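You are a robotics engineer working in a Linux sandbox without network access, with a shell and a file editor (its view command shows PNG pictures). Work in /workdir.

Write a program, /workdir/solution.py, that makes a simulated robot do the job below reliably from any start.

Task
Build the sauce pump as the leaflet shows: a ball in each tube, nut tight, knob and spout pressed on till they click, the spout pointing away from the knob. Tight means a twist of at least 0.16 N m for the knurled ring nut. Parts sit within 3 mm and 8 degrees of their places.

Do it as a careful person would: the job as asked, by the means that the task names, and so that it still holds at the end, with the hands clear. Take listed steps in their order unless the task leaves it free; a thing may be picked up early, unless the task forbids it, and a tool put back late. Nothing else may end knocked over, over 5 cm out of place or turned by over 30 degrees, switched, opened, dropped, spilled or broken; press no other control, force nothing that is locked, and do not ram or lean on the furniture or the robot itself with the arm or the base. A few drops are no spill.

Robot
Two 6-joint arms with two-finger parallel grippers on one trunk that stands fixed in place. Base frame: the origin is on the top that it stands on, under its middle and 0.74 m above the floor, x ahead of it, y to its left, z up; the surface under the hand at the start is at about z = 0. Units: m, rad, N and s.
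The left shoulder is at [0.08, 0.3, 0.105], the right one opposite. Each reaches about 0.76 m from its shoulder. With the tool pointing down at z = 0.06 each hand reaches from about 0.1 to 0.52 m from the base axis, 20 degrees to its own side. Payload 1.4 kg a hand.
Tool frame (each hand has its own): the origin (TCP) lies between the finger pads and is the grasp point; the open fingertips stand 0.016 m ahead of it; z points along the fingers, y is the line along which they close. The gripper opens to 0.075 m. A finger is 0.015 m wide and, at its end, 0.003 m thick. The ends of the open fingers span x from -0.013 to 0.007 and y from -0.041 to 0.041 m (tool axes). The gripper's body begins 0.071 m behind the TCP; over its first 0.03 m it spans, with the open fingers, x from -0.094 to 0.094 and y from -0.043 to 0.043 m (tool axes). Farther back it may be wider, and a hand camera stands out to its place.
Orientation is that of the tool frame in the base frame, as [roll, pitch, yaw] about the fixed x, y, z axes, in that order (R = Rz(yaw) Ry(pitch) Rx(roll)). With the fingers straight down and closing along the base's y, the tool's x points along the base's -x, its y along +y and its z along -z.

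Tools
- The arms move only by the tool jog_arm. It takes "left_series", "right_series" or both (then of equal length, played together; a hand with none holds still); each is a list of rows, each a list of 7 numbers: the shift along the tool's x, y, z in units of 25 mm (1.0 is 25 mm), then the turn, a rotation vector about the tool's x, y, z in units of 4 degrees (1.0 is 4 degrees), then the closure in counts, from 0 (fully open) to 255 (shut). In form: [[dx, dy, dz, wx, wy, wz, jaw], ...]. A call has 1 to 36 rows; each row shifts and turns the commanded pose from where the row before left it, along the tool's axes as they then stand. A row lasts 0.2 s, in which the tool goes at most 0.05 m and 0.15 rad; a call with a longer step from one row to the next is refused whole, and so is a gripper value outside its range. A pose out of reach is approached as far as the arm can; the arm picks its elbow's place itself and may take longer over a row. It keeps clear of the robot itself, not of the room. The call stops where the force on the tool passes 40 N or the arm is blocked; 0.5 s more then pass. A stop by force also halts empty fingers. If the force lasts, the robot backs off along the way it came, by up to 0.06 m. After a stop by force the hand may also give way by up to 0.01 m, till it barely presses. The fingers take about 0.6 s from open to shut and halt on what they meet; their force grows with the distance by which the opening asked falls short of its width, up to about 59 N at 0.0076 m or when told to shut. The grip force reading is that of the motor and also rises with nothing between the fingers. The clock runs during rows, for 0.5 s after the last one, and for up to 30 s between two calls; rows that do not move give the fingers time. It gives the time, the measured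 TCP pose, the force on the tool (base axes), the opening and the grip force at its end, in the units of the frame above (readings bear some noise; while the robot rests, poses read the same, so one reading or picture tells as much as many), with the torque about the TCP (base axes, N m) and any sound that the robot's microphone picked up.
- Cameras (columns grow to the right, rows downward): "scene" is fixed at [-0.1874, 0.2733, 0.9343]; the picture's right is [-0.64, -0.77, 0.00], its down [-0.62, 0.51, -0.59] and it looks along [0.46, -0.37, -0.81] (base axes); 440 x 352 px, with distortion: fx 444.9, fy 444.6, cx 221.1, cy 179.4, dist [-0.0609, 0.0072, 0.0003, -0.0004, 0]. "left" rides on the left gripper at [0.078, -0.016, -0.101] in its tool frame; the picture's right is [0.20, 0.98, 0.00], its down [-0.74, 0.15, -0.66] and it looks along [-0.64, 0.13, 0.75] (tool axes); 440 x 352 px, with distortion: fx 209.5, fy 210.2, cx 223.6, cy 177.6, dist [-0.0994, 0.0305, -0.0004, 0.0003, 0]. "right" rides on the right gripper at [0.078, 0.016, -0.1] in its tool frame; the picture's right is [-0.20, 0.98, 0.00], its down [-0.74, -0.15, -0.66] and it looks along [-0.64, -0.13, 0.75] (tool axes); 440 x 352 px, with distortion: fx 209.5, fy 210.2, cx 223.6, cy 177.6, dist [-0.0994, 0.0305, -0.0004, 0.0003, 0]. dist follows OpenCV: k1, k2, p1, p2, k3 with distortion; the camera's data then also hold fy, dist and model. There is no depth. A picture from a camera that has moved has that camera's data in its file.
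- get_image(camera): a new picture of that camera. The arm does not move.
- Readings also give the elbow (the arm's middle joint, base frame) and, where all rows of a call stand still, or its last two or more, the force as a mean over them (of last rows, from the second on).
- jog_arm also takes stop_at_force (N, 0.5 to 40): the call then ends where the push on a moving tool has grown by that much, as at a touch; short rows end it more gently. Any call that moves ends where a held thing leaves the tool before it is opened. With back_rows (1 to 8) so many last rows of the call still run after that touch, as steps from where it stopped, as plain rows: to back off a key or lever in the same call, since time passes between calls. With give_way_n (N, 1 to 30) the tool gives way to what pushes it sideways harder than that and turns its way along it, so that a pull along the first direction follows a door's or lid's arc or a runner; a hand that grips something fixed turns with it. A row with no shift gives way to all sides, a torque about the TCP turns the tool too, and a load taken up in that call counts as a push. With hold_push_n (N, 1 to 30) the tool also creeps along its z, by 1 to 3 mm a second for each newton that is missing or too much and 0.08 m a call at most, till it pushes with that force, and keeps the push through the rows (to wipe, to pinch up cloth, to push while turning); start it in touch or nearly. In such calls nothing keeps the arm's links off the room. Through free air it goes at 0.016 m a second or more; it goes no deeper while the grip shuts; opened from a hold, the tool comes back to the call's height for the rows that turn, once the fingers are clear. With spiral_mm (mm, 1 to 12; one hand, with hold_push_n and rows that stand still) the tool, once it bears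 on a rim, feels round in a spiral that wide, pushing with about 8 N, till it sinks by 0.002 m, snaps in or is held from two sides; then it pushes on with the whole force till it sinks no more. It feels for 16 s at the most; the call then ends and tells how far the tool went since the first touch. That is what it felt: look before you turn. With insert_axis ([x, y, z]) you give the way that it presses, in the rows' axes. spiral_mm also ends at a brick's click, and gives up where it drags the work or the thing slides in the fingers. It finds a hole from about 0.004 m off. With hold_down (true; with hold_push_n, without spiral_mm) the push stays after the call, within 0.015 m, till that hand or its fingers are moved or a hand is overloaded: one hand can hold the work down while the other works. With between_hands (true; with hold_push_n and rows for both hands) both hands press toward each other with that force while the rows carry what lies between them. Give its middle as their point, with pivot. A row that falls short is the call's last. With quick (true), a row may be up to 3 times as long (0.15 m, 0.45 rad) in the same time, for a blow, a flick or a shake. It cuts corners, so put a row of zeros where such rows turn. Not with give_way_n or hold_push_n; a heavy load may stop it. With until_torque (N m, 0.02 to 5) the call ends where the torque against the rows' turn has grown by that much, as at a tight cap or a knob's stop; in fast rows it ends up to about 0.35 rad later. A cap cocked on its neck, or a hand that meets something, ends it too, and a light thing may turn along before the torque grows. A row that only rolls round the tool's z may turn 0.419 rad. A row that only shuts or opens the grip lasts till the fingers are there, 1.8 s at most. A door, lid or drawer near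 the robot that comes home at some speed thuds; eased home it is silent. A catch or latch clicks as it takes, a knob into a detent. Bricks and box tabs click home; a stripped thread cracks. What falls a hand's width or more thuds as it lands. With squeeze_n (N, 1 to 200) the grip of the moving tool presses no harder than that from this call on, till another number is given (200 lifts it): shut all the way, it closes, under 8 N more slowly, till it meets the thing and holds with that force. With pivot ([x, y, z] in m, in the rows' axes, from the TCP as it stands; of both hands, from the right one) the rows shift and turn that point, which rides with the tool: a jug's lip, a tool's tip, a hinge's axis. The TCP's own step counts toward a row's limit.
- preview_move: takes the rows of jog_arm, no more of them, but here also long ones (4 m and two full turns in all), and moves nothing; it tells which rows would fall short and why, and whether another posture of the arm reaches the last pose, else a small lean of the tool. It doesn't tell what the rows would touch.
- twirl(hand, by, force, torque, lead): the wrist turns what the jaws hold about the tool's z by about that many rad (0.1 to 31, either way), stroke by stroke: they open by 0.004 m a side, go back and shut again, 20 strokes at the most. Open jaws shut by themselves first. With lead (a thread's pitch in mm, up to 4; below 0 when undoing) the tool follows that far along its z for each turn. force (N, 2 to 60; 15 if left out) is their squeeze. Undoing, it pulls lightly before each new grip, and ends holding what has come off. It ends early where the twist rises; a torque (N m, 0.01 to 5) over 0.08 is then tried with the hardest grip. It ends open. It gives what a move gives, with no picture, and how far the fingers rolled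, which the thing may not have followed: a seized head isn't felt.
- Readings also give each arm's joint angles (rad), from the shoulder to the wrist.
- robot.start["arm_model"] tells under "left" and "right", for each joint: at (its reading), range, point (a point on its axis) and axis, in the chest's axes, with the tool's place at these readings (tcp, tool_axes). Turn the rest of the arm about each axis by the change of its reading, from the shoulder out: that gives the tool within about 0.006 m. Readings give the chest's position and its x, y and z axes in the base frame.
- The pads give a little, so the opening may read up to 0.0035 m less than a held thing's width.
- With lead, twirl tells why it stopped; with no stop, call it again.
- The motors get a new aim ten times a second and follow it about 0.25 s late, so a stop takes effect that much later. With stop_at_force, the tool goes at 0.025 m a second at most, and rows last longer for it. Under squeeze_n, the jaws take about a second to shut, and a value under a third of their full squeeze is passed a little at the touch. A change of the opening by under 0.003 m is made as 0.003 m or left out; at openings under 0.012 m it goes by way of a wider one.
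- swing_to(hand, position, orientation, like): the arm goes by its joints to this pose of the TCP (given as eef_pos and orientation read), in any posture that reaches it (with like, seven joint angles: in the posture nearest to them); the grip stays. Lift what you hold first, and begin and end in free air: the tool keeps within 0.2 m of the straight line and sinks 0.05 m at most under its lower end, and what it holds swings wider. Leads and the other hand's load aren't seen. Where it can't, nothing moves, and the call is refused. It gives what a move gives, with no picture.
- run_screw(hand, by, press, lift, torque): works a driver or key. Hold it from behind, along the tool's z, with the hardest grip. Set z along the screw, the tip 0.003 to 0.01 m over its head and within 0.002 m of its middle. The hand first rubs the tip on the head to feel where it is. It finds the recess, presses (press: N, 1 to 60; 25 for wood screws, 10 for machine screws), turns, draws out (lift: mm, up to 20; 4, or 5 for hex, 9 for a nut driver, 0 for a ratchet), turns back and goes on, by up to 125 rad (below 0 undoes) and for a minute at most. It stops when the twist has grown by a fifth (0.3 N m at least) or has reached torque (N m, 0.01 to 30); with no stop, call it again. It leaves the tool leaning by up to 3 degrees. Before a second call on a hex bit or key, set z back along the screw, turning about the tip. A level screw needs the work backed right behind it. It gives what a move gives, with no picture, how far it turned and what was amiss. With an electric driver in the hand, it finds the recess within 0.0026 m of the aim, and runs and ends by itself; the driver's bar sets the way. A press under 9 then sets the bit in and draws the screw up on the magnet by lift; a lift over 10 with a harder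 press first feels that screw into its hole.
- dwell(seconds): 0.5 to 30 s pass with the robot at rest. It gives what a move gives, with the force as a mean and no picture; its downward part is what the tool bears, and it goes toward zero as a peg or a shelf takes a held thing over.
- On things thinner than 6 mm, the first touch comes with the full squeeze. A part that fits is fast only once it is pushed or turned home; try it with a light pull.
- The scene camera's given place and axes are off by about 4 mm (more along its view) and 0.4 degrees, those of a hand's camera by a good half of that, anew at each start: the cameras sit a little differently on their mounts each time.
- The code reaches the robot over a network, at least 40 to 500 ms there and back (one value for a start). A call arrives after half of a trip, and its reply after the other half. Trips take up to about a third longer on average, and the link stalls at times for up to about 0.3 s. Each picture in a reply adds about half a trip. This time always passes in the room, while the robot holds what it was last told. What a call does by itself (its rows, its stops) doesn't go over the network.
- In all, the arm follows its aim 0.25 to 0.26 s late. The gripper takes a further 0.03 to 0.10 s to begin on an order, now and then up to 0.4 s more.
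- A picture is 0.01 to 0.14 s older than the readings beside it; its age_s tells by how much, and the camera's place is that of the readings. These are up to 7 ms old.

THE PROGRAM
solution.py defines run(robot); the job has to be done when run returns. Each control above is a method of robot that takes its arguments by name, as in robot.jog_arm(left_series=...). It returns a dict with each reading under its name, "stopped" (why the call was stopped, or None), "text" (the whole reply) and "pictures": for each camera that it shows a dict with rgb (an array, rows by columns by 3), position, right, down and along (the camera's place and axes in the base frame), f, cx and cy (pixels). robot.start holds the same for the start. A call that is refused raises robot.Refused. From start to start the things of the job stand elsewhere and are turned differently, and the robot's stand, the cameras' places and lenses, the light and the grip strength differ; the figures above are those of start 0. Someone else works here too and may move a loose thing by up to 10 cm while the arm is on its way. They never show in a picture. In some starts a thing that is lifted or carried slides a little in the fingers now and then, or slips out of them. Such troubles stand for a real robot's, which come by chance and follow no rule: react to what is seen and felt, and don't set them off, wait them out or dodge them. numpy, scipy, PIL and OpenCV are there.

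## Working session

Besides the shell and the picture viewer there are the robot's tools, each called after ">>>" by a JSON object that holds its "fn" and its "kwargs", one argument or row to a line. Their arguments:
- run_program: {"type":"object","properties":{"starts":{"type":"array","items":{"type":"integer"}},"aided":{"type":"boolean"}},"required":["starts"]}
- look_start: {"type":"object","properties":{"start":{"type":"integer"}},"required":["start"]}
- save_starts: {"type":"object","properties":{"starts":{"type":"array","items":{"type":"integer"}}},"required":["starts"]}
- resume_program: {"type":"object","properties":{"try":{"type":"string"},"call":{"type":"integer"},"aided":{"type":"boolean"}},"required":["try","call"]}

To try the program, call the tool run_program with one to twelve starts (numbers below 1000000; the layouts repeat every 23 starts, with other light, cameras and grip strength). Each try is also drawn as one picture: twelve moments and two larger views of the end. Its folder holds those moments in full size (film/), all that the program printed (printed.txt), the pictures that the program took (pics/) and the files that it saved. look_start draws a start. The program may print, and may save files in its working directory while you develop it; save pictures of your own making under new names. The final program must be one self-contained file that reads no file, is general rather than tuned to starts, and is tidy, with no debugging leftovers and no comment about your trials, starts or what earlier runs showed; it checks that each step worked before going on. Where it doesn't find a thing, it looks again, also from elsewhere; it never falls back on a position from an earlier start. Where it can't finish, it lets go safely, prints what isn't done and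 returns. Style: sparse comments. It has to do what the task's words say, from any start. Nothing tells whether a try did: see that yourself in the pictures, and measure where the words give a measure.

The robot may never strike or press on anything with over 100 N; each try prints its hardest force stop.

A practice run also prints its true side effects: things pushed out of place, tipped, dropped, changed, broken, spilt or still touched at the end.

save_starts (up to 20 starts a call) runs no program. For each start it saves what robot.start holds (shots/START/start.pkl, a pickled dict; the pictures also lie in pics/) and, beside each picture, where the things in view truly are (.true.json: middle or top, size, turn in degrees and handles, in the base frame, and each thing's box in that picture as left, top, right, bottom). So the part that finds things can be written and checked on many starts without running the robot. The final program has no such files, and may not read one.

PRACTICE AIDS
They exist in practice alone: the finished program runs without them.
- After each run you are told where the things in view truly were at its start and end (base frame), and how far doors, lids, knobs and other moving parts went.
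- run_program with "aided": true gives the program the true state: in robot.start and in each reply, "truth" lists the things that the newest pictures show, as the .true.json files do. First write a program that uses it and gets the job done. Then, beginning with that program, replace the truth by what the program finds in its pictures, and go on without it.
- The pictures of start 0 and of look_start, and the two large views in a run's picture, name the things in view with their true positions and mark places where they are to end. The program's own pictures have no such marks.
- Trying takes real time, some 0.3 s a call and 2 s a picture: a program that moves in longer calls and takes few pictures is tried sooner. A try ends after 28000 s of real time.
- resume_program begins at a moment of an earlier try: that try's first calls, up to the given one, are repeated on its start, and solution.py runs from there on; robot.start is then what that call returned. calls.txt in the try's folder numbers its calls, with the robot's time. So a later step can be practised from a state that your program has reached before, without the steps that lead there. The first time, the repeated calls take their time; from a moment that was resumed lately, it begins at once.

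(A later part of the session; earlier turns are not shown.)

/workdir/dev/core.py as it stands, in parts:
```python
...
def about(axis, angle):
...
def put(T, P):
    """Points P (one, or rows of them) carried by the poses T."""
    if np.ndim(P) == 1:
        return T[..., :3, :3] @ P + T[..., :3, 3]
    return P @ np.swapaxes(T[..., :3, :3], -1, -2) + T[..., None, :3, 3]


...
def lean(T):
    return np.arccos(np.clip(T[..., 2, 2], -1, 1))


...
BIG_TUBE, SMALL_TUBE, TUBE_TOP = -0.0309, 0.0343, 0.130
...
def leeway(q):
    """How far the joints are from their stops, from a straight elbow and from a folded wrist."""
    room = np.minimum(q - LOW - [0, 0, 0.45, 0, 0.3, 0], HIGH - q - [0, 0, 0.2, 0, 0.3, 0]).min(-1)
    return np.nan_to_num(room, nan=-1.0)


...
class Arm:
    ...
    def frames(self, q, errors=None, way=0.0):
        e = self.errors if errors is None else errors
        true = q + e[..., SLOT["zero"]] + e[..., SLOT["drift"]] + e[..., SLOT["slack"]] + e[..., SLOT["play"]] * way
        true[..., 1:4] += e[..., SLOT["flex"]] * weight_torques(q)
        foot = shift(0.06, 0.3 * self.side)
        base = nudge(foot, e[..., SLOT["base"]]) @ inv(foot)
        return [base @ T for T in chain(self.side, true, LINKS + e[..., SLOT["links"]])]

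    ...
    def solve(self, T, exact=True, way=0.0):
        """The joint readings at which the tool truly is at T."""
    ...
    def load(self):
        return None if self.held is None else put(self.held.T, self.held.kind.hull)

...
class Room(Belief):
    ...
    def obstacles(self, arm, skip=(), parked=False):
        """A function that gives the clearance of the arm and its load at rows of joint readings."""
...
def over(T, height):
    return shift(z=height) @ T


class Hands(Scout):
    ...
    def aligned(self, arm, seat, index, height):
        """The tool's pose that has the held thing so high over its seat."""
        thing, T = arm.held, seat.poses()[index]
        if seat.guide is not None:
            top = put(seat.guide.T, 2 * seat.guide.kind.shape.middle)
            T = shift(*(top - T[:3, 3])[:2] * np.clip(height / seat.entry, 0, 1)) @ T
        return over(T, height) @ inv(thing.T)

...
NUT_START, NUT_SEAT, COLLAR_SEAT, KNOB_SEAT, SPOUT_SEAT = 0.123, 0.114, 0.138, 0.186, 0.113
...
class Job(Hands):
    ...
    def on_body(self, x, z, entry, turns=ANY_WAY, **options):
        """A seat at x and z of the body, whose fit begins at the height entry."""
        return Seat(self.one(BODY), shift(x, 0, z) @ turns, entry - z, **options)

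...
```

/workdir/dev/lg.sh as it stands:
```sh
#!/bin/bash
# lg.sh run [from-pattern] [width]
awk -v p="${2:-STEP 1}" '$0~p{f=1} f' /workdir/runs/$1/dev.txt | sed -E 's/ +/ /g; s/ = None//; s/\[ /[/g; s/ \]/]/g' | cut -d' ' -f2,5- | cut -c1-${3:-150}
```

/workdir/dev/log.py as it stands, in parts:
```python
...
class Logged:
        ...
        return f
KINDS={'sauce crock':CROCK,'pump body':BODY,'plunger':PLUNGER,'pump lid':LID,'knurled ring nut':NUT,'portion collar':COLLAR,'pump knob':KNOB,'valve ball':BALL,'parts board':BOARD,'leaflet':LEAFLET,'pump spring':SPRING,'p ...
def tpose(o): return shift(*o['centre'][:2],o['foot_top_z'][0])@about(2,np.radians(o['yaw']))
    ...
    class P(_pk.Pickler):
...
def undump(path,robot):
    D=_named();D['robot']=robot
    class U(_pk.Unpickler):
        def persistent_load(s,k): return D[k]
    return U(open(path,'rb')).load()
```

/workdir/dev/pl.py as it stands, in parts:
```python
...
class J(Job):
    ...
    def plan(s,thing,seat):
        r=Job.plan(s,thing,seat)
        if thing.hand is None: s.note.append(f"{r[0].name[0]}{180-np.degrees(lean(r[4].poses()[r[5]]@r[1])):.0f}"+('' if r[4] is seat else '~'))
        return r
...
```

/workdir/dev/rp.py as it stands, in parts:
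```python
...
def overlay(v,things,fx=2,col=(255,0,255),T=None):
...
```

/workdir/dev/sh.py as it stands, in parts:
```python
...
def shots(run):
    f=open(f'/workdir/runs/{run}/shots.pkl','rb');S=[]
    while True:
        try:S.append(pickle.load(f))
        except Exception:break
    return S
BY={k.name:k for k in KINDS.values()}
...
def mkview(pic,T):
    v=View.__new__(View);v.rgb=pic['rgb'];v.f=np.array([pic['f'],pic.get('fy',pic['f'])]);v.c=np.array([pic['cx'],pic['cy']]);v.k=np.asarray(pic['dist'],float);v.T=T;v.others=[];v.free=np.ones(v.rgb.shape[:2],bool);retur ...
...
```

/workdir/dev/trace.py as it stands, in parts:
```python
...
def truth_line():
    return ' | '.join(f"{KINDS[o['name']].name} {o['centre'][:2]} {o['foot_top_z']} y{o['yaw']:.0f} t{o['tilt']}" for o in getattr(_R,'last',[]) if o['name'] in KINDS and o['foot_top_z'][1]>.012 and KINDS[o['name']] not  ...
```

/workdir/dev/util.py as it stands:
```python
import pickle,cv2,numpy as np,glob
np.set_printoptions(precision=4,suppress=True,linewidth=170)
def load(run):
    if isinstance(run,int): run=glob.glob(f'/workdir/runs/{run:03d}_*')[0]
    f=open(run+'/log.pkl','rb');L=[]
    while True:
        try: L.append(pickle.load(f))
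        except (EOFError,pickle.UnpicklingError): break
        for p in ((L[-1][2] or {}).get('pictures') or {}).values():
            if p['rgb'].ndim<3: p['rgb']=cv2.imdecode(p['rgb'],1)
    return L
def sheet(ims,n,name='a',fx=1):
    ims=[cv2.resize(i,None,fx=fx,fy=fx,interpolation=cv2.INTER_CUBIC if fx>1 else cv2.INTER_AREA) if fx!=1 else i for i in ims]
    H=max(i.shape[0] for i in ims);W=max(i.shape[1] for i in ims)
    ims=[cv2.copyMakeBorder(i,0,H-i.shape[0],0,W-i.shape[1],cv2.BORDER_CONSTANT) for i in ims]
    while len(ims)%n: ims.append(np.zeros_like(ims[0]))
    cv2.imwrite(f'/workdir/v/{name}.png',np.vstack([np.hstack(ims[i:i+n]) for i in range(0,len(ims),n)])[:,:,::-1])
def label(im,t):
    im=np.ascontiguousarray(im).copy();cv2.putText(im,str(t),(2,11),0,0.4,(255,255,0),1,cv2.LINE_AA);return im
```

View /workdir/runs/020_start6/film.png

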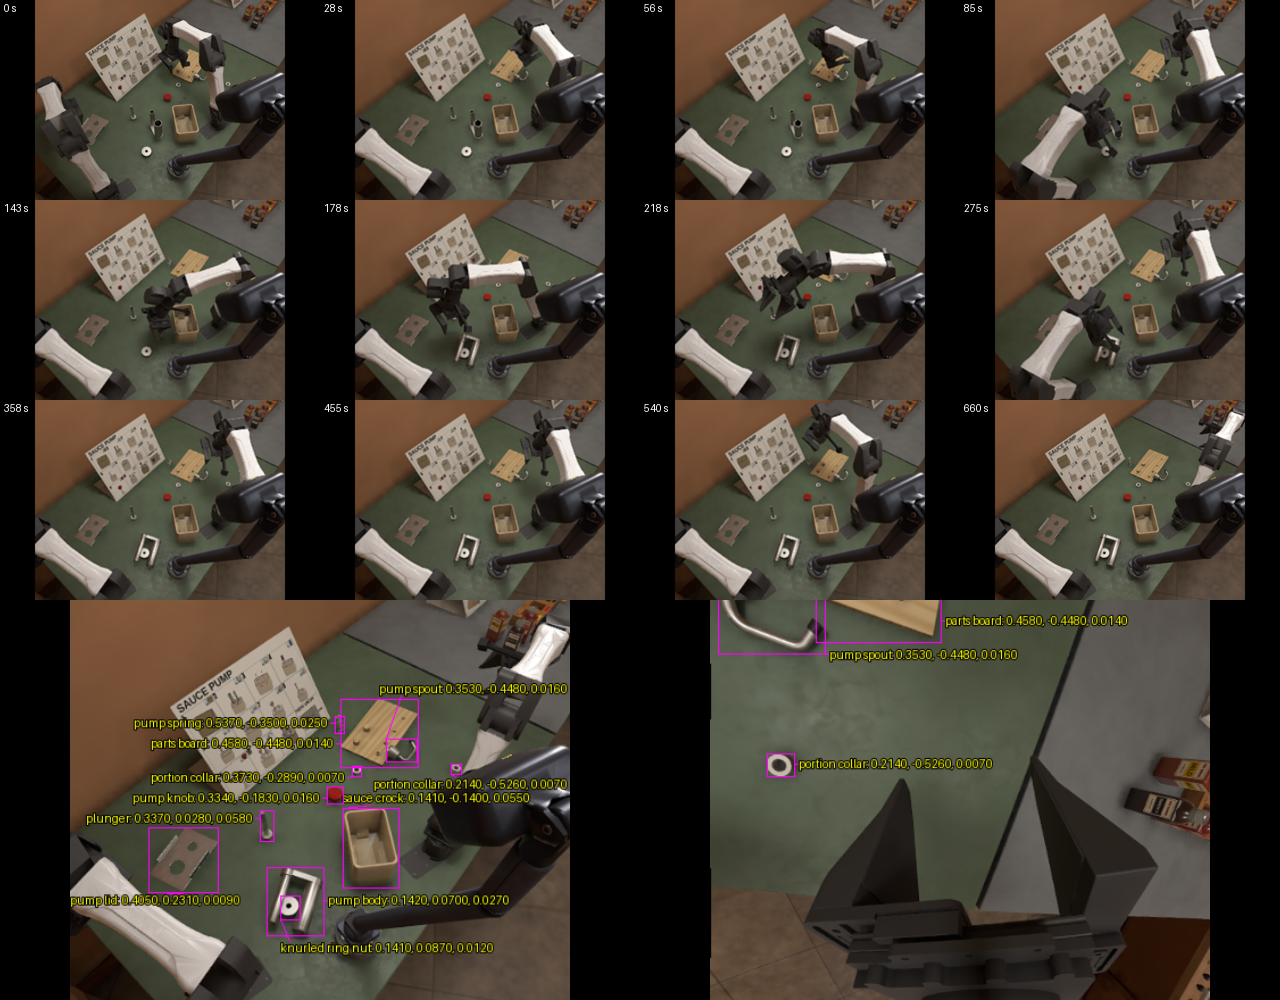

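```bash
cd /workdir/dev && export OMP_NUM_THREADS=1 && python sh.py 020_start4 88 95 97 99 -x1.5 -n2 -r && python - <<'E'
from rp import *
L=load('/workdir/runs/020_start4')
for n in range(80,125):
    if L[n][0]=='get_image':
      for o in L[n][2]['truth']:
        if o['name'] in('pump spring',): print(n,o['centre'],o['yaw'],o['tilt'])
E
cd ..; grep -l "left the tool" runs/*/dev.txt; grep -h "slipped" runs/*/dev.txt | head
```

```text
83 [0.234, -0.198, 0.025] 24.0 0
85 [0.234, -0.198, 0.025] 24.0 0
88 [0.234, -0.198, 0.025] 24.0 0
90 [0.238, -0.106, 0.013] -134.0 90
93 [0.238, -0.106, 0.013] -134.0 90
95 [0.238, -0.106, 0.013] -134.0 90
97 [0.238, -0.106, 0.013] -134.0 90
99 [0.238, -0.106, 0.013] -134.0 90
101 [0.238, -0.106, 0.013] -134.0 90
103 [0.238, -0.106, 0.013] -134.0 90
105 [0.238, -0.106, 0.013] -134.0 90
109 [0.238, -0.106, 0.013] -134.0 90
111 [0.238, -0.106, 0.013] -134.0 90
113 [0.238, -0.106, 0.013] -134.0 90
116 [0.238, -0.106, 0.013] -134.0 90
118 [0.238, -0.106, 0.013] -134.0 90
120 [0.238, -0.106, 0.013] -134.0 90
124 [0.238, -0.106, 0.013] -134.0 90
runs/017_start1/dev.txt
runs/020_start1/dev.txt
runs/020_start3/dev.txt
runs/020_start6/dev.txt
 121  276.9  37.0  !! pick the ball has slipped
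 121  276.9  37.0  TROUBLE the ball has slipped
 121  276.9  37.0  <run_path>.Trouble: the ball has slipped
 156  377.2  61.0  !! pick the ball has slipped
 156  377.2  61.0  TROUBLE the ball has slipped
 156  377.2  61.0  <run_path>.Trouble: the ball has slipped
 168  451.4  62.5  !! pick the ball has slipped
 168  451.4  62.5  TROUBLE the ball has slipped
 168  451.4  62.5  <run_path>.Trouble: the ball has slipped
```

View /workdir/v/a.png

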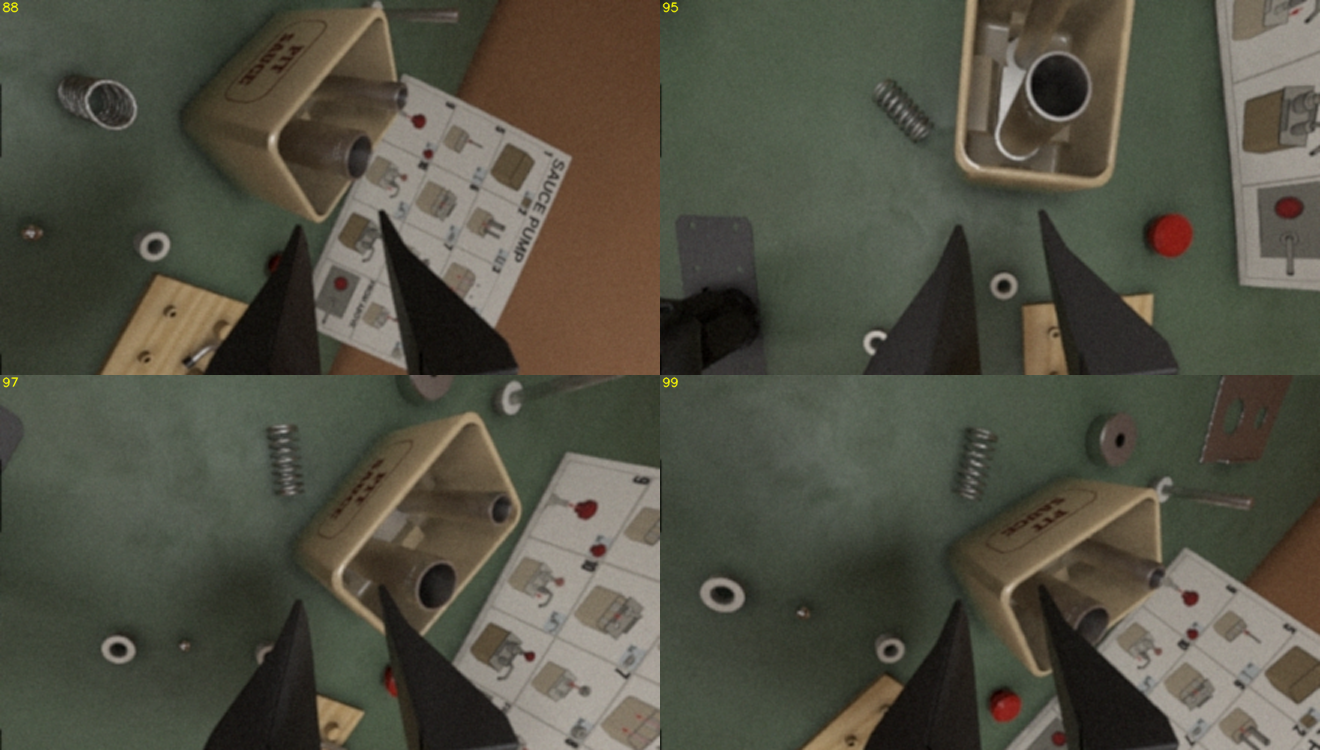

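```bash
cd /workdir && cat src/50_view.py
```

```text
# ---------------------------------------------------------------- pictures

ROWS = 250  # the gripper fills the rest of the picture
TAN = np.array([0.23, -0.09])  # how much redder and bluer than the table the board and the crock are


def pick(image, uv):
    flat = np.asarray(uv, np.float32).reshape(-1, 2)
    padded = np.resize(flat, (-(-len(flat) // 500) * 500, 2)).reshape(-1, 500, 2)
    values = cv2.remap(image, padded, None, cv2.INTER_LINEAR)
    return values.reshape(padded.size // 2, -1)[:len(flat)].reshape(*uv.shape[:-1], -1)


def doubled(n):
    """A direction without its sign."""
    return np.stack([n[..., 0] ** 2 - n[..., 1] ** 2, 2 * n[..., 0] * n[..., 1]], -1)


def chroma(rgb):
    tone = np.log(rgb.astype(np.float32) + 8)
    return tone - tone[..., 1:2] * np.float32([1, 0, 1])


def oddness(tone, light, sample):
    """In standard deviations, how far each pixel's colour is from those of the sample, under the light round it."""
    X = np.dstack([tone, light])[sample][::1 + sample.sum() // 4000]
    if len(X) < 60:
        return np.full(sample.shape, np.inf, np.float32)
    middle, S = np.median(X, 0), np.diag([0.06, 0.4, 0.06, 0.4]) ** 2
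    for _ in range(3):
        usual = X[((X - middle) @ np.linalg.inv(S) * (X - middle)).sum(1) < 9]
        middle, S = usual.mean(0), np.cov(usual.T) * 1.2 + np.diag([0.008, 0.07, 0.008, 0.02]) ** 2
    shade, slope = np.minimum(light - middle[3], 0.3), S[3, :3] / S[3, 3]
    S, slope[1] = S[:3, :3] - np.outer(slope, S[3, :3]), 1
    off = np.float32(tone - middle[:3] - shade[..., None] * slope)
    return np.sqrt(np.einsum("ijk,ijk->ij", off @ np.float32(np.linalg.inv(S)), off) / (1 + 3 * shade ** 2))


class View:
    """A picture of a hand camera. T is the camera's pose: x right, y down, z ahead."""

    def __init__(self, picture, arm, others):
        self.rgb = np.array(picture["rgb"][:ROWS], np.uint8)
        self.f = np.array([picture["f"], picture.get("fy", picture["f"])])
        self.c = np.array([picture["cx"], picture["cy"]])
        self.k = np.asarray(picture.get("dist", np.zeros(5)), float)
        self.arm, self.q, self.way, self.others = arm, arm.q, arm.way, others
        self.T = arm.tool() @ arm.eye()
        self.fingers = arm.fingers()
        self.matte = np.zeros(self.rgb.shape[:2], np.uint8)
        self.mask_fingers()

    def part_from_ground(self, table, board):
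        """Sets the matte: how surely each pixel shows neither the table nor the board."""
        tone = chroma(cv2.GaussianBlur(self.rgb, (0, 0), 0.8))
        light, hue = np.log(cv2.medianBlur(self.rgb[..., 1].copy(), 45) + np.float32(8)), (tone - table)[..., ::2]
        whole, slab, top = masks = np.zeros((3, *self.free.shape), np.uint8)
        height = BOARD.points[:, 2]
        for mask, part in zip(masks, (height < 1, height < 0.0101, abs(height - 0.01) < 1e-4)):
            self.cover(mask, put(inv(self.T) @ board, BOARD.points[part]), 1)
        whole, slab = (cv2.dilate(mask, np.ones((5, 5))) > 0 for mask in (whole, slab))
        top = cv2.erode(top, np.ones((5, 5))) > 0
        odd = np.where(top, np.inf, oddness(tone, light, self.free & ~whole & (size(hue) < 0.1)))
        if whole.any():
            wood = oddness(tone, light, self.free & top & (size(hue - TAN) < 0.15))
            mixed = size(hue - np.clip(hue @ TAN / (TAN @ TAN), 0, 1.3)[..., None] * TAN) / 0.025
            odd = np.min([odd, np.where(whole, wood, np.inf), np.where(slab & ~top, mixed, np.inf)], 0)
        self.matte = np.uint8(np.clip((odd - 2.5) / 3, 0, 1) * 255)

    def mask_fingers(self, rim=7):
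        taken = np.ones(self.rgb.shape[:2], np.uint8)
        taken[3:-2, 4:-3] = 0
        for shape, T in self.fingers:
            self.cover(taken, put(inv(self.arm.eye()) @ T, shape.P), rim, 1.4)
        self.free = taken == 0

    def cover(self, mask, P, rim, beyond=3.0):
        """Marks the hull of the points P, given in the camera's frame."""
        uv = self.lens(P[P[:, 2] > 0.01])
        uv = uv[(abs(uv - self.c) < beyond * self.c).all(1)]
        if len(uv):
            hull = cv2.convexHull(np.round(uv).astype(np.int32))
            cv2.fillConvexPoly(mask, hull, 1)
            cv2.polylines(mask, [hull], True, 1, rim)

    @functools.lru_cache(8)
    def slopes(self, layer):
        """Gradients and grain of a layer: the picture as it is ("fine"), without thin lines ("coarse"), or its matte."""
        rgb = cv2.medianBlur(self.rgb, 5) if layer == "coarse" else self.rgb
        tone = np.dstack([self.matte / np.float32(900)] * 3) if layer == "matte" else np.log(rgb.astype(np.float32) + 25)
        tone = cv2.GaussianBlur(tone, (0, 0), 1.2 if layer == "matte" else 0.7)
        gx, gy = (cv2.Sobel(tone, -1, *d, scale=0.125) for d in ((1, 0), (0, 1)))
        return gx, gy, 3 * float(np.sqrt(np.percentile((gx * gx + gy * gy)[::3, ::3].sum(2), 35))) + 0.009

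    def edge_field(self, layer="fine"):
        """Direction and clearness of the edge at each pixel."""
        gx, gy, grain = self.slopes(layer)
        xx, yy, xy = (np.einsum("ijk,ijk->ij", a, b) for a, b in ((gx, gx), (gy, gy), (gx, gy)))
        return np.dstack([xx - yy, 2 * xy]) * (self.free / (xx + yy + grain ** 2))[..., None]

    def lens(self, Q):
        (k1, k2, p1, p2, _), (fx, fy), (cx, cy) = self.k.tolist(), self.f.tolist(), self.c.tolist()
        depth = np.maximum(Q[..., 2], 1e-3)
        x, y = Q[..., 0] / depth, Q[..., 1] / depth
        r2 = np.minimum(x * x + y * y, 4)
        bulge = 1 + (k1 + k2 * r2) * r2 + 2 * (p2 * x + p1 * y)
        return np.stack([(x * bulge + p2 * r2) * fx + cx, (y * bulge + p1 * r2) * fy + cy], -1)

    def rays(self, uv):
        matrix = np.array([[self.f[0], 0, self.c[0]], [0, self.f[1], self.c[1]], [0, 0, 1]])
        x = cv2.undistortPoints(np.array(uv, float)[:, None], matrix, self.k)[:, 0]
        return np.c_[x, np.ones(len(x))] @ self.T[:3, :3].T

    def project(self, P):
        return self.lens((P - self.T[:3, 3]) @ self.T[:3, :3])

    def sees(self, uv):
        h, w = self.free.shape
        return self.free[np.clip(uv[..., 1] + 0.5, 0, h - 1).astype(int), np.clip(uv[..., 0] + 0.5, 0, w - 1).astype(int)]

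    def hidden(self, P, others):
        hidden = np.zeros(len(P), bool)
        for shape, T in others:
            back = inv(T)
            hidden[~hidden] = shape.hides(put(back, self.T[:3, 3]), put(back, P[~hidden]))
        return hidden

    def visible_edges(self, shape, T, others):
        i = shape.edges(put(inv(T), self.T[:3, 3]))
        return i[~self.hidden(put(T, shape.P[i]), others + self.others)]

    def trace(self, shape, T, i):
        """For the edge points i: pixels, normals, lengths in pixels, and how a nudge moves them along the normals."""
        P = put(T, shape.P[i])
        uv = self.project(P)
        slope = (self.project(P[:, None] + np.eye(3) * 1e-5) - uv[:, None]) / 1e-5
        along = ((shape.tangent[i] @ T[:3, :3].T)[..., None] * slope).sum(1)
        n = unit(along[:, ::-1] * [-1, 1])
        g = (slope * n[:, None]).sum(2)
        return uv, n, np.minimum(size(along) * shape.length[i], 4), np.c_[g, np.cross(P - T[:3, 3], g)]

    def seek(self, uv, n, reach):
        """Along each normal, the offset of the likeliest edge and how clear that is."""
        s = np.arange(-reach - 0.5, reach + 0.6, 0.5)
        spots = (uv[:, None] + s[None, :, None] * n[:, None]).astype(np.float32)
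        gx, gy, grain = self.slopes("fine")
        gx, gy = (cv2.remap(g, spots, None, cv2.INTER_CUBIC) for g in (gx, gy))
        across = ((gx * n[:, 0, None, None] + gy * n[:, 1, None, None]) ** 2).sum(2)
        along = (gx * gx + gy * gy).sum(2) - across
        e = np.sqrt(across)
        peak = (e[:, 1:-1] >= e[:, :-2]) & (e[:, 1:-1] > e[:, 2:]) & self.sees(spots[:, 1:-1])
        clear = (np.maximum(across - 3 * along, 0) / (across + grain ** 2))[:, 1:-1] * peak
        i, j = np.arange(len(uv)), (clear * e[:, 1:-1] ** 0.3 * np.exp(-(s[1:-1] / reach) ** 2)).argmax(1)
        a, b, c = e[i, j], e[i, j + 1], e[i, j + 2]
        return s[j + 1] + 0.25 * np.clip((a - c) / np.minimum(a - 2 * b + c, -1e-9), -1, 1), clear[i, j]

    def blob(self, uv, n, seen):
        """As seek does, for a small round thing that mirrors the table and so has no clear outline."""
        start = centre = (uv.min(0) + uv.max(0)) / 2
        radius = size(uv - centre).mean()
        disc = grid(*[np.linspace(-1.8, 1.8, 19)] * 2)
        for _ in range(4):
            spots = centre + disc * radius
            shown = self.sees(spots)
            matte = pick(self.matte, spots)[:, 0] / 255 * shown
            weight = matte * np.clip(1.4 - size(disc), 0, 0.5)
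            centre = centre + radius * weight @ disc / (weight.sum() + 1)
        clear = matte[size(disc) < 0.65].mean() - 0.7 * matte[size(disc) > 1.45].mean()
        clear = 0.7 * max(clear, 0) * shown[size(disc) < 1].mean() ** 3 * min(self.glint(centre, radius) / 0.25, 1)
        if clear < 0.3 and self.glint(start, radius) > 0.3:
            return np.zeros(seen.sum()), 0.2  # something is there, but in a shadow
        return n[seen] @ (centre - start), clear

    def glint(self, centre, radius):
        """How much the brightest small spot within a circle outshines what is round it."""
        patch = cv2.getRectSubPix(self.rgb[..., 1], (33, 33), tuple(np.clip(centre, 0, 2 * self.c).tolist()))
        spots = cv2.morphologyEx(cv2.GaussianBlur(np.log(patch + np.float32(12)), (0, 0), 0.6), cv2.MORPH_TOPHAT, np.ones((5, 5)))
        return spots.ravel()[size(grid(*[np.arange(-16, 17)] * 2)) < 0.9 * radius + 1].max()

    def evidence(self, shape, T, i, reach):
        """Linear equations for the nudge that fits the edge points i: slopes, offsets, weights, length in view."""
        uv, n, length, J = self.trace(shape, T, i)
        seen = self.sees(uv)
        if not seen.any():
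            return J[seen], length[seen], length[seen], 0.0
        if shape.layer == "matte":
            offset, clear = self.blob(uv, n, seen)
        else:
            offset, clear = self.seek(uv[seen], n[seen], reach)
        return J[seen], offset, clear * length[seen], length[seen].sum()


def search(items, edges, S):
    """The nudges, within their covariance S, that lay the items' edge points best on the pictures' edges."""
    picked, metric, total = [], np.zeros_like(S), 1e-9
    for k, ((view, shape, T, _), i) in enumerate(zip(items, edges)):
        uv, n, length, J = view.trace(shape, T, i)
        seen = length * view.sees(uv)
        metric[6 * k:6 * k + 6, 6 * k:6 * k + 6] = J.T @ (J * seen[:, None])
        total += seen.sum()
        picked.append((shape.P[i], doubled(n), length * (abs(uv - view.c) < view.c + 30).all(1)))
    values, axes = np.linalg.eigh(S)
    root = axes * np.sqrt(np.maximum(values, 0))
    values, axes = np.linalg.eigh(root.T @ metric @ root / total)
    pixels, root = np.sqrt(values[values > 0.3]), root @ axes[:, values > 0.3]
    blur = size(pixels)
    if blur < 1.6:
        return np.zeros((len(items), 6)), blur
    share = 260 / sum(length.sum() for _, _, length in picked)
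    chosen = [RANDOM.random(len(length)) < length * share for _, _, length in picked]
    coarse = blur > 4 and any(shape.radius > 0.2 for _, shape, _, _ in items)
    sources = [(view, "coarse" if coarse else shape.layer) for view, shape, _, _ in items]
    fields = {source: source[0].edge_field(source[1]) for source in set(sources)}
    z = RANDOM.normal(0, 1.25, (3000 if blur > 8 else 800, len(pixels)))
    for sigma, keep in ((6, 60), (4, 40), (2.5, 25), (1.6, 12), (1.0, 1)):
        if sigma > 0.75 * blur + 0.5:
            continue
        blurred = {source: cv2.GaussianBlur(field, (0, 0), sigma) for source, field in fields.items()}
        x, score = (z @ root.T).reshape(len(z), -1, 6), np.zeros(len(z))
        for k, ((view, _, T, _), (P, want, length), i) in enumerate(zip(items, picked, chosen)):
            if i.any():
                uv = view.lens(put(inv(view.T) @ nudge(T, x[:, k]), P[i]))
                weight = np.maximum(length[i], 1 / share)[:, None] / total
                score += (pick(blurred[sources[k]], uv) * want[i] * weight).sum((1, 2)) * max(sigma, 1.5)
        best = z[np.argsort(0.006 * (z * z).sum(1) - score)[:keep]]
        step = np.minimum(0.5 * sigma / pixels, 0.4)
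        z = np.vstack([best, best[RANDOM.integers(keep, size=500)] + RANDOM.normal(0, step, (500, len(step)))])
    return (root @ z[0]).reshape(-1, 6), blur


def fit(items, S):
    """Fits items (view, shape, pose, what may hide it) whose nudges have the joint covariance S.

    Returns for each its nudge, information matrix and vector, the share of its outline found, that outline's length
    in pixels, and lastly how many pixels the search had to span.
    """
    n = len(items)
    edges = [view.visible_edges(shape, T, others) for view, shape, T, others in items]
    x, blur = search(items, edges, S)
    H, g, traced = np.zeros((n, 6, 6)), np.zeros((n, 6)), np.zeros((n, 6))
    levers = [lever(-T[:3, :3] @ shape.middle) for _, shape, T, _ in items]
    flaws = np.array([G @ np.diag(np.repeat([0.0003, 0.003], 3) ** 2) @ G.T for G in levers])
    for reach in (3, 2.5, 2, 1.5, 1.5) if blur > 0.8 else (2, 1.5, 1.5):
        rows = []
        for k, (view, shape, T, others) in enumerate(items):
            if size((x[k] - traced[k]) * np.repeat([1, 0.04], 3)) > 0.003:
                edges[k], traced[k] = view.visible_edges(shape, nudge(T, x[k]), others), x[k]
            J, offset, weight, length = view.evidence(shape, nudge(T, x[k]), edges[k], reach)
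            rows.append((J, offset + J @ x[k], weight, length))
        for _ in range(4):
            for k, (J, offset, weight, _) in enumerate(rows):
                w = 0.6 * weight / (1 + ((J @ x[k] - offset) * 2.5 / reach) ** 2) ** 2
                H[k], g[k] = J.T @ (J * w[:, None]), J.T @ (w * offset)
            damp = np.linalg.inv(np.eye(6) + H @ flaws)
            H, g = damp @ H, (damp @ g[..., None])[..., 0]
            x = (S @ np.linalg.solve(np.eye(6 * n) + block_diag(*H) @ S, g.ravel())).reshape(n, 6)
    found = np.array([(weight * np.exp(-(J @ y - offset) ** 2)).sum() for y, (J, offset, weight, _) in zip(x, rows)])
    length = np.array([row[3] for row in rows])
    return x, H, g, found / np.maximum(length, 1), length, blur
```

```bash
cd /workdir && dev/lg.sh 020_start1 "STEP 4" 165 | awk '/STEP 5/{exit}1' | grep -v "^[0-9]* reach" | head -90
```

```text
133 ==== STEP 4 spring
134 plan spring seat = (right T[3. -1.7 45.]l165y-30 . 0.045 seat 2) T[3. -1.7 45.]l165y-30
134 > pick right spring T[3. -1.7 45.]l165y-30 . 0.045
136 look right spring = True boar+62 knob+59 spou+40 spri+35/0.4mm
139 look right spring = True boar+59 knob+58 spou+39 spri+34/0.4mm
141 look right spring = True boar+55 knob+60 spri+31/0.1mm
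142 set_jaw 0 15 w 25.6
144 look right spring = True boar+60 knob+63 spou+46 spri+38/0.7mm held T[8.7 0.2 43.8]l164y-31
144 plan spring seat = (right T[3.2 -1.9 44.5]l164y-30 . 0.000 seat 2) T[3.2 -1.9 44.5]l164y-30
144 > lower right seat 2
146 look right spring = True leaf+91 boar+66 croc+73 lid+50 body+46 nut+53 spri+44/0.3mm held T[8.6 0.4 43.6]l164y-31
149 look right spring = True leaf+93 boar+70 croc+84 lid+52 body+47 nut+55 spri+41/0.2mm held T[8.4 0.5 43.6]l165y-31
149 > sink right seat 2 0.018 0.003
149 height right seat 2 = 0.030
150 height right seat 2 = 0.024
151 height right seat 2 = 0.024
152 height right seat 2 = 0.023
153 height right seat 2 = 0.023
154 height right seat 2 = 0.023
155 height right seat 2 = 0.023
156 height right seat 2 = 0.023
156 sink right seat 2 0.018 0.003 = False
159 look right spring = True leaf+92 boar+69 croc+81 lid+51 body+50 nut+54 spri+34/0.2mm held T[8.5 0.5 43.8]l164y-31
159 > sink right seat 2 0.018 0.003
159 height right seat 2 = 0.029
160 height right seat 2 = 0.023
161 height right seat 2 = 0.022
162 height right seat 2 = 0.023
163 height right seat 2 = 0.023
164 height right seat 2 = 0.023
165 height right seat 2 = 0.023
166 height right seat 2 = 0.023
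166 sink right seat 2 0.018 0.003 = False
170 look right spring = True leaf+94 boar+69 croc+84 lid+50 body+51 nut+54 spri+33/0.0mm held T[8.5 0.5 43.8]l164y-31
170 > sink right seat 2 0.018 0.003
170 height right seat 2 = 0.030
171 height right seat 2 = 0.023
172 height right seat 2 = 0.023
173 height right seat 2 = 0.023
174 height right seat 2 = 0.023
175 height right seat 2 = 0.023
176 height right seat 2 = 0.023
177 height right seat 2 = 0.023
177 sink right seat 2 0.018 0.003 = False
178 !! lower the spring does not go in
178 TROUBLE the spring does not go in
181 plan spring seat = (right T[3.2 -1.9 44.5]l164y-30 . 0.000 seat 2) T[3.2 -1.9 44.5]l164y-30
181 > lower right seat 2
183 look right spring = True leaf+94 boar+68 croc+84 lid+52 body+53 nut+53 spri+36/0.2mm held T[8.3 0.5 43.7]l164y-31
187 look right spring = True leaf+93 boar+68 croc+78 lid+50 body+46 nut+58 spri+33/0.3mm held T[8. 0.6 43.6]l165y-31
187 > sink right seat 2 0.018 0.003
187 height right seat 2 = 0.030
188 height right seat 2 = 0.022
189 height right seat 2 = 0.022
190 height right seat 2 = 0.022
191 height right seat 2 = 0.022
192 height right seat 2 = 0.022
193 height right seat 2 = 0.022
194 height right seat 2 = 0.022
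194 sink right seat 2 0.018 0.003 = False
197 look right spring = True leaf+94 boar+66 croc+82 lid+50 body+49 nut+55 spri+37/0.3mm held T[7.8 0.7 43.6]l165y-31
197 > sink right seat 2 0.018 0.003
197 height right seat 2 = 0.030
198 height right seat 2 = 0.022
199 height right seat 2 = 0.022
200 height right seat 2 = 0.022
201 height right seat 2 = 0.022
202 height right seat 2 = 0.022
203 height right seat 2 = 0.022
204 height right seat 2 = 0.022
204 sink right seat 2 0.018 0.003 = False
208 look right spring = True leaf+95 boar+66 croc+83 lid+49 body+55 nut+57 spri+38/0.2mm held T[7.6 0.7 43.5]l165y-31
208 > sink right seat 2 0.018 0.003
208 height right seat 2 = 0.031
209 height right seat 2 = 0.022
210 height right seat 2 = 0.022
211 height right seat 2 = 0.022
212 height right seat 2 = 0.022
213 height right seat 2 = 0.022
214 height right seat 2 = 0.022
215 height right seat 2 = 0.022
215 sink right seat 2 0.018 0.003 = False
216 !! lower the spring does not go in
216 TROUBLE the spring does not go in
218 plan spring seat = (right T[3.5 -2.1 44.]l165y-30 . 0.000 seat 2) T[3.5 -2.1 44.]l165y-30
218 > lower right seat 2
220 look right spring = True leaf+93 boar+66 croc+83 lid+52 body+56 nut+56 spri+40/0.4mm held T[7.3 0.6 43.4]l165y-31
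225 look right spring = True leaf+94 boar+66 croc+82 lid+50 body+52 nut+57 spri+41/0.2mm held T[7.1 0.6 43.3]l165y-31
225 > sink right seat 2 0.018 0.003
225 height right seat 2 = 0.030
```

```bash
cd /workdir/dev && export OMP_NUM_THREADS=1 OPENBLAS_NUM_THREADS=1 && cat > /tmp/r1.py <<'E'
from rp import *
import time,cProfile,pstats
for run in ('020_start1','020_start5'):
    j=undump(f'/workdir/runs/{run}/fail.pkl',None)
    arm=j.arms[1];th=arm.held
    turns = np.radians(np.arange(-130, 131, 10))
    seat = j.on_body(SMALL_TUBE, SPOUT_SEAT + 0.001, TUBE_TOP, about(2, turns), cost=0.3 * abs(turns))
    a,G,hold,op,to,idx=j.plan(th,seat)
    goal=arm.solve(j.aligned(arm,to,idx,to.clear+.012))
    cl=j.obstacles(arm);load=arm.load()
    print(run,idx,'q',arm.goal,goal,'clear',cl(np.array([arm.goal,goal]),load=load),cl(np.array([arm.goal,goal])),leeway(np.array([arm.goal,goal])),len(load))
    for name,q in (('start',arm.goal),('goal',goal)):
        T=arm.frames(q)[3];P=put(T,load);print(name,T[:3,3],np.degrees(lean(T)),'load z',P[:,2].min(),P[:,2].max())
        qs=arm.solve(over(T,np.arange(0,.1,.01)));print(cl(qs,load=load),leeway(qs))
        qs=q-np.outer([0.06,0.12, 0.25, 0.4], [0, 1, 0, -0.2, 0, 0]);print(cl(qs,load=load),leeway(qs))
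E
python /tmp/r1.py 2>&1 || PYTHONPATH=. python /tmp/r1.py
```

```text
Traceback (most recent call last):
  File "/tmp/r1.py", line 1, in <module>
    from rp import *
ModuleNotFoundError: No module named 'rp'Traceback (most recent call last):
  File "/tmp/r1.py", line 1, in <module>
    from rp import *
  File "/workdir/dev/rp.py", line 2, in <module>
    from util import *
  File "/workdir/dev/util.py", line 1, in <module>
    import pickle,cv2,numpy as np,glob
ModuleNotFoundError: No module named 'cv2'
```

```bash
cd /workdir/dev && cat > py <<'E'
#!/bin/bash
cd /workdir/dev; OMP_NUM_THREADS=1 OPENBLAS_NUM_THREADS=1 PYTHONPATH=/workdir/dev:$PYTHONPATH exec python "$@"
E
chmod +x py; ./py /tmp/r1.py; ./py - <<'E'
from rp import *
for run,ns in (('020_start1',(139,141,144,146,149,159,170,183,197,220,225)),('020_start5',range(142,203)),('020_start3',range(158,228))):
  L=load('/workdir/runs/'+run);print(run)
  for n in ns:
    if L[n][0]!='get_image': continue
    t={o['name']:o for o in L[n][2]['truth']}
    o=t.get('pump spring');b=t.get('pump body')
    if o: print(n,o['centre'],o['tilt'],o['yaw'],o['foot_top_z'],*(((o['centre']-put(tpose(b),np.array([BIG_TUBE,0,0])))[:2]*1000,) if b else ()))
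E
```

```text
020_start1 1 q [-0.432  0.757  1.186  0.548  1.773  0.294] [ 1.977 -0.403  2.554  1.262  2.743 -1.231] clear [0.031 0.01 ] [0.035 0.017] [0.701 0.063] 181
start [ 0.557 -0.553  0.051] 140.9954652506253 load z 0.032912303114088895 0.07011536326617453
[0.031 0.041 0.051 0.061 0.071 0.081 0.091 0.101 0.111 0.121] [0.701 0.67  0.638 0.602 0.563 0.52  0.473 0.422 0.364 0.298]
[0.059 0.088 0.148 0.209] [0.701 0.701 0.701 0.701]
goal [ 0.164 -0.126  0.169] 112.14692636841933 load z 0.1485949585572949 0.22002775799258442
[0.01  0.02  0.029 0.025 0.022 0.022 0.023 0.027 0.029 0.033] [ 0.063  0.063  0.063  0.063  0.063  0.048  0.007 -0.033 -0.072 -0.11 ]
[0.016 0.022 0.03  0.036] [0.063 0.063 0.063 0.063]
020_start5 8 q [-0.922  0.548  1.494  0.683  0.808 -0.695] [ 1.054 -0.131  2.133  0.968  2.417 -1.648] clear [0.024 0.01 ] [0.031 0.015] [0.473 0.389] 181
start [ 0.412 -0.602  0.051] 133.97523122614746 load z 0.029408895238954604 0.06632960472852281
[0.024 0.034 0.044 0.053 0.063 0.073 0.087 0.097 0.107 0.117] [0.473 0.474 0.474 0.474 0.474 0.474 0.474 0.474 0.474 0.474]
[0.048 0.072 0.132 0.181] [0.473 0.473 0.473 0.473]
goal [ 0.332 -0.157  0.172] 128.7290826991356 load z 0.15262566151025087 0.22436918624890634
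[0.01  0.02  0.028 0.027 0.024 0.023 0.024 0.027 0.03  0.035] [0.389 0.389 0.389 0.389 0.389 0.369 0.33  0.292 0.253 0.215]
[0.024 0.021 0.018 0.025] [0.389 0.389 0.389 0.389]
020_start1
139 [0.224, -0.308, 0.025] 0 148.0 [0.0, 0.05] [  14.138 -228.671]
141 [0.224, -0.308, 0.025] 0 148.0 [0.0, 0.05] [  14.138 -228.671]
144 [0.224, -0.307, 0.055] 0 148.0 [0.03, 0.08] [  14.138 -227.671]
146 [0.215, -0.078, 0.175] 1 -127.0 [0.15, 0.201] [5.138 1.329]
149 [0.212, -0.077, 0.169] 1 -126.0 [0.143, 0.194] [2.138 2.329]
159 [0.213, -0.077, 0.169] 2 -129.0 [0.143, 0.194] [3.138 1.329]
170 [0.213, -0.076, 0.17] 3 -129.0 [0.144, 0.196] [3.138 2.329]
183 [0.213, -0.078, 0.175] 3 -130.0 [0.149, 0.201] [2.138 0.329]
197 [0.212, -0.079, 0.17] 3 -130.0 [0.144, 0.196] [ 1.138 -0.671]
220 [0.213, -0.077, 0.177] 3 -130.0 [0.151, 0.202] [2.138 1.329]
225 [0.212, -0.077, 0.171] 3 -130.0 [0.145, 0.197] [1.138 1.329]
020_start5
142 [0.187, -0.192, 0.025] 0 -61.0 [0.0, 0.05] [-183.45   18.76]
145 [0.187, -0.192, 0.025] 0 -61.0 [0.0, 0.05] [-183.45   18.76]
148 [0.187, -0.192, 0.025] 0 -61.0 [0.0, 0.05] [-183.45   18.76]
153 [0.187, -0.192, 0.025] 0 -61.0 [0.0, 0.05] [-183.45   18.76]
156 [0.189, -0.191, 0.055] 0 -61.0 [0.03, 0.08] [-181.45   19.76]
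158 [0.374, -0.21, 0.173] 1 -45.0 [0.148, 0.198] [3.55 0.76]
162 [0.374, -0.209, 0.166] 1 -46.0 [0.141, 0.191] [3.55 0.76]
173 [0.374, -0.211, 0.17] 0 -58.0 [0.145, 0.195] [ 3.55 -1.24]
192 [0.371, -0.213, 0.19] 0 -57.0 [0.165, 0.215] [ 0.55 -3.24]
195 [0.373, -0.211, 0.181] 0 -57.0 [0.156, 0.206] [ 2.55 -1.24]
020_start3
158 [0.51, -0.461, 0.025] 0 -92.0 [0.0, 0.05] [ 102.926 -343.152]
161 [0.51, -0.461, 0.025] 0 -92.0 [0.0, 0.05] [ 102.926 -343.152]
163 [0.51, -0.461, 0.025] 0 -92.0 [0.0, 0.05] [ 102.926 -343.152]
168 [0.51, -0.461, 0.025] 0 -92.0 [0.0, 0.05] [ 102.926 -343.152]
173 [0.51, -0.461, 0.025] 0 -92.0 [0.0, 0.05] [ 102.926 -343.152]
178 [0.51, -0.461, 0.025] 0 -92.0 [0.0, 0.05] [ 102.926 -343.152]
183 [0.51, -0.461, 0.025] 0 -92.0 [0.0, 0.05] [ 102.926 -343.152]
188 [0.51, -0.461, 0.025] 0 -92.0 [0.0, 0.05] [ 102.926 -343.152]
191 [0.508, -0.462, 0.05] 1 -93.0 [0.025, 0.076] [ 100.926 -344.152]
193 [0.406, -0.123, 0.181] 2 -51.0 [0.155, 0.206] [-1.074 -5.152]
198 [0.406, -0.115, 0.171] 1 -50.0 [0.145, 0.196] [-1.074  2.848]
203 [0.405, -0.119, 0.173] 1 -51.0 [0.148, 0.198] [-2.074 -1.152]
208 [0.407, -0.119, 0.171] 1 -51.0 [0.146, 0.197] [-0.074 -1.152]
219 [0.407, -0.119, 0.169] 1 -51.0 [0.144, 0.195] [-0.074 -1.152]
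```

```bash
cd /workdir/dev && ./py - <<'E'
from sh import *
ims=[]
for run,n in (('020_start1',141),('020_start1',144),('020_start1',149),('020_start5',153),('020_start5',156),('020_start5',162)):
    L=load('/workdir/runs/'+run);S=shots(run);pic=list(L[n][2]['pictures'].values())[0]
    s=[s for s in S if s[0]==n][-1];v=mkview(pic,s[1]);fx=4
    im=overlay(v,[(BY[k].shape,T) for k,T in s[2]],fx)
    ims.append(label(im[110*fx:250*fx,170*fx:280*fx],n))
sheet(ims,3)
print([o for o in L[153][2]['truth'] if 'spring' in o['name']])
E
```

```text
[{'name': 'pump spring', 'centre': [0.187, -0.192, 0.025], 'size': [0.027, 0.025, 0.05], 'yaw': -61.0, 'tilt': 0, 'foot_top_z': [0.0, 0.05]}]
```

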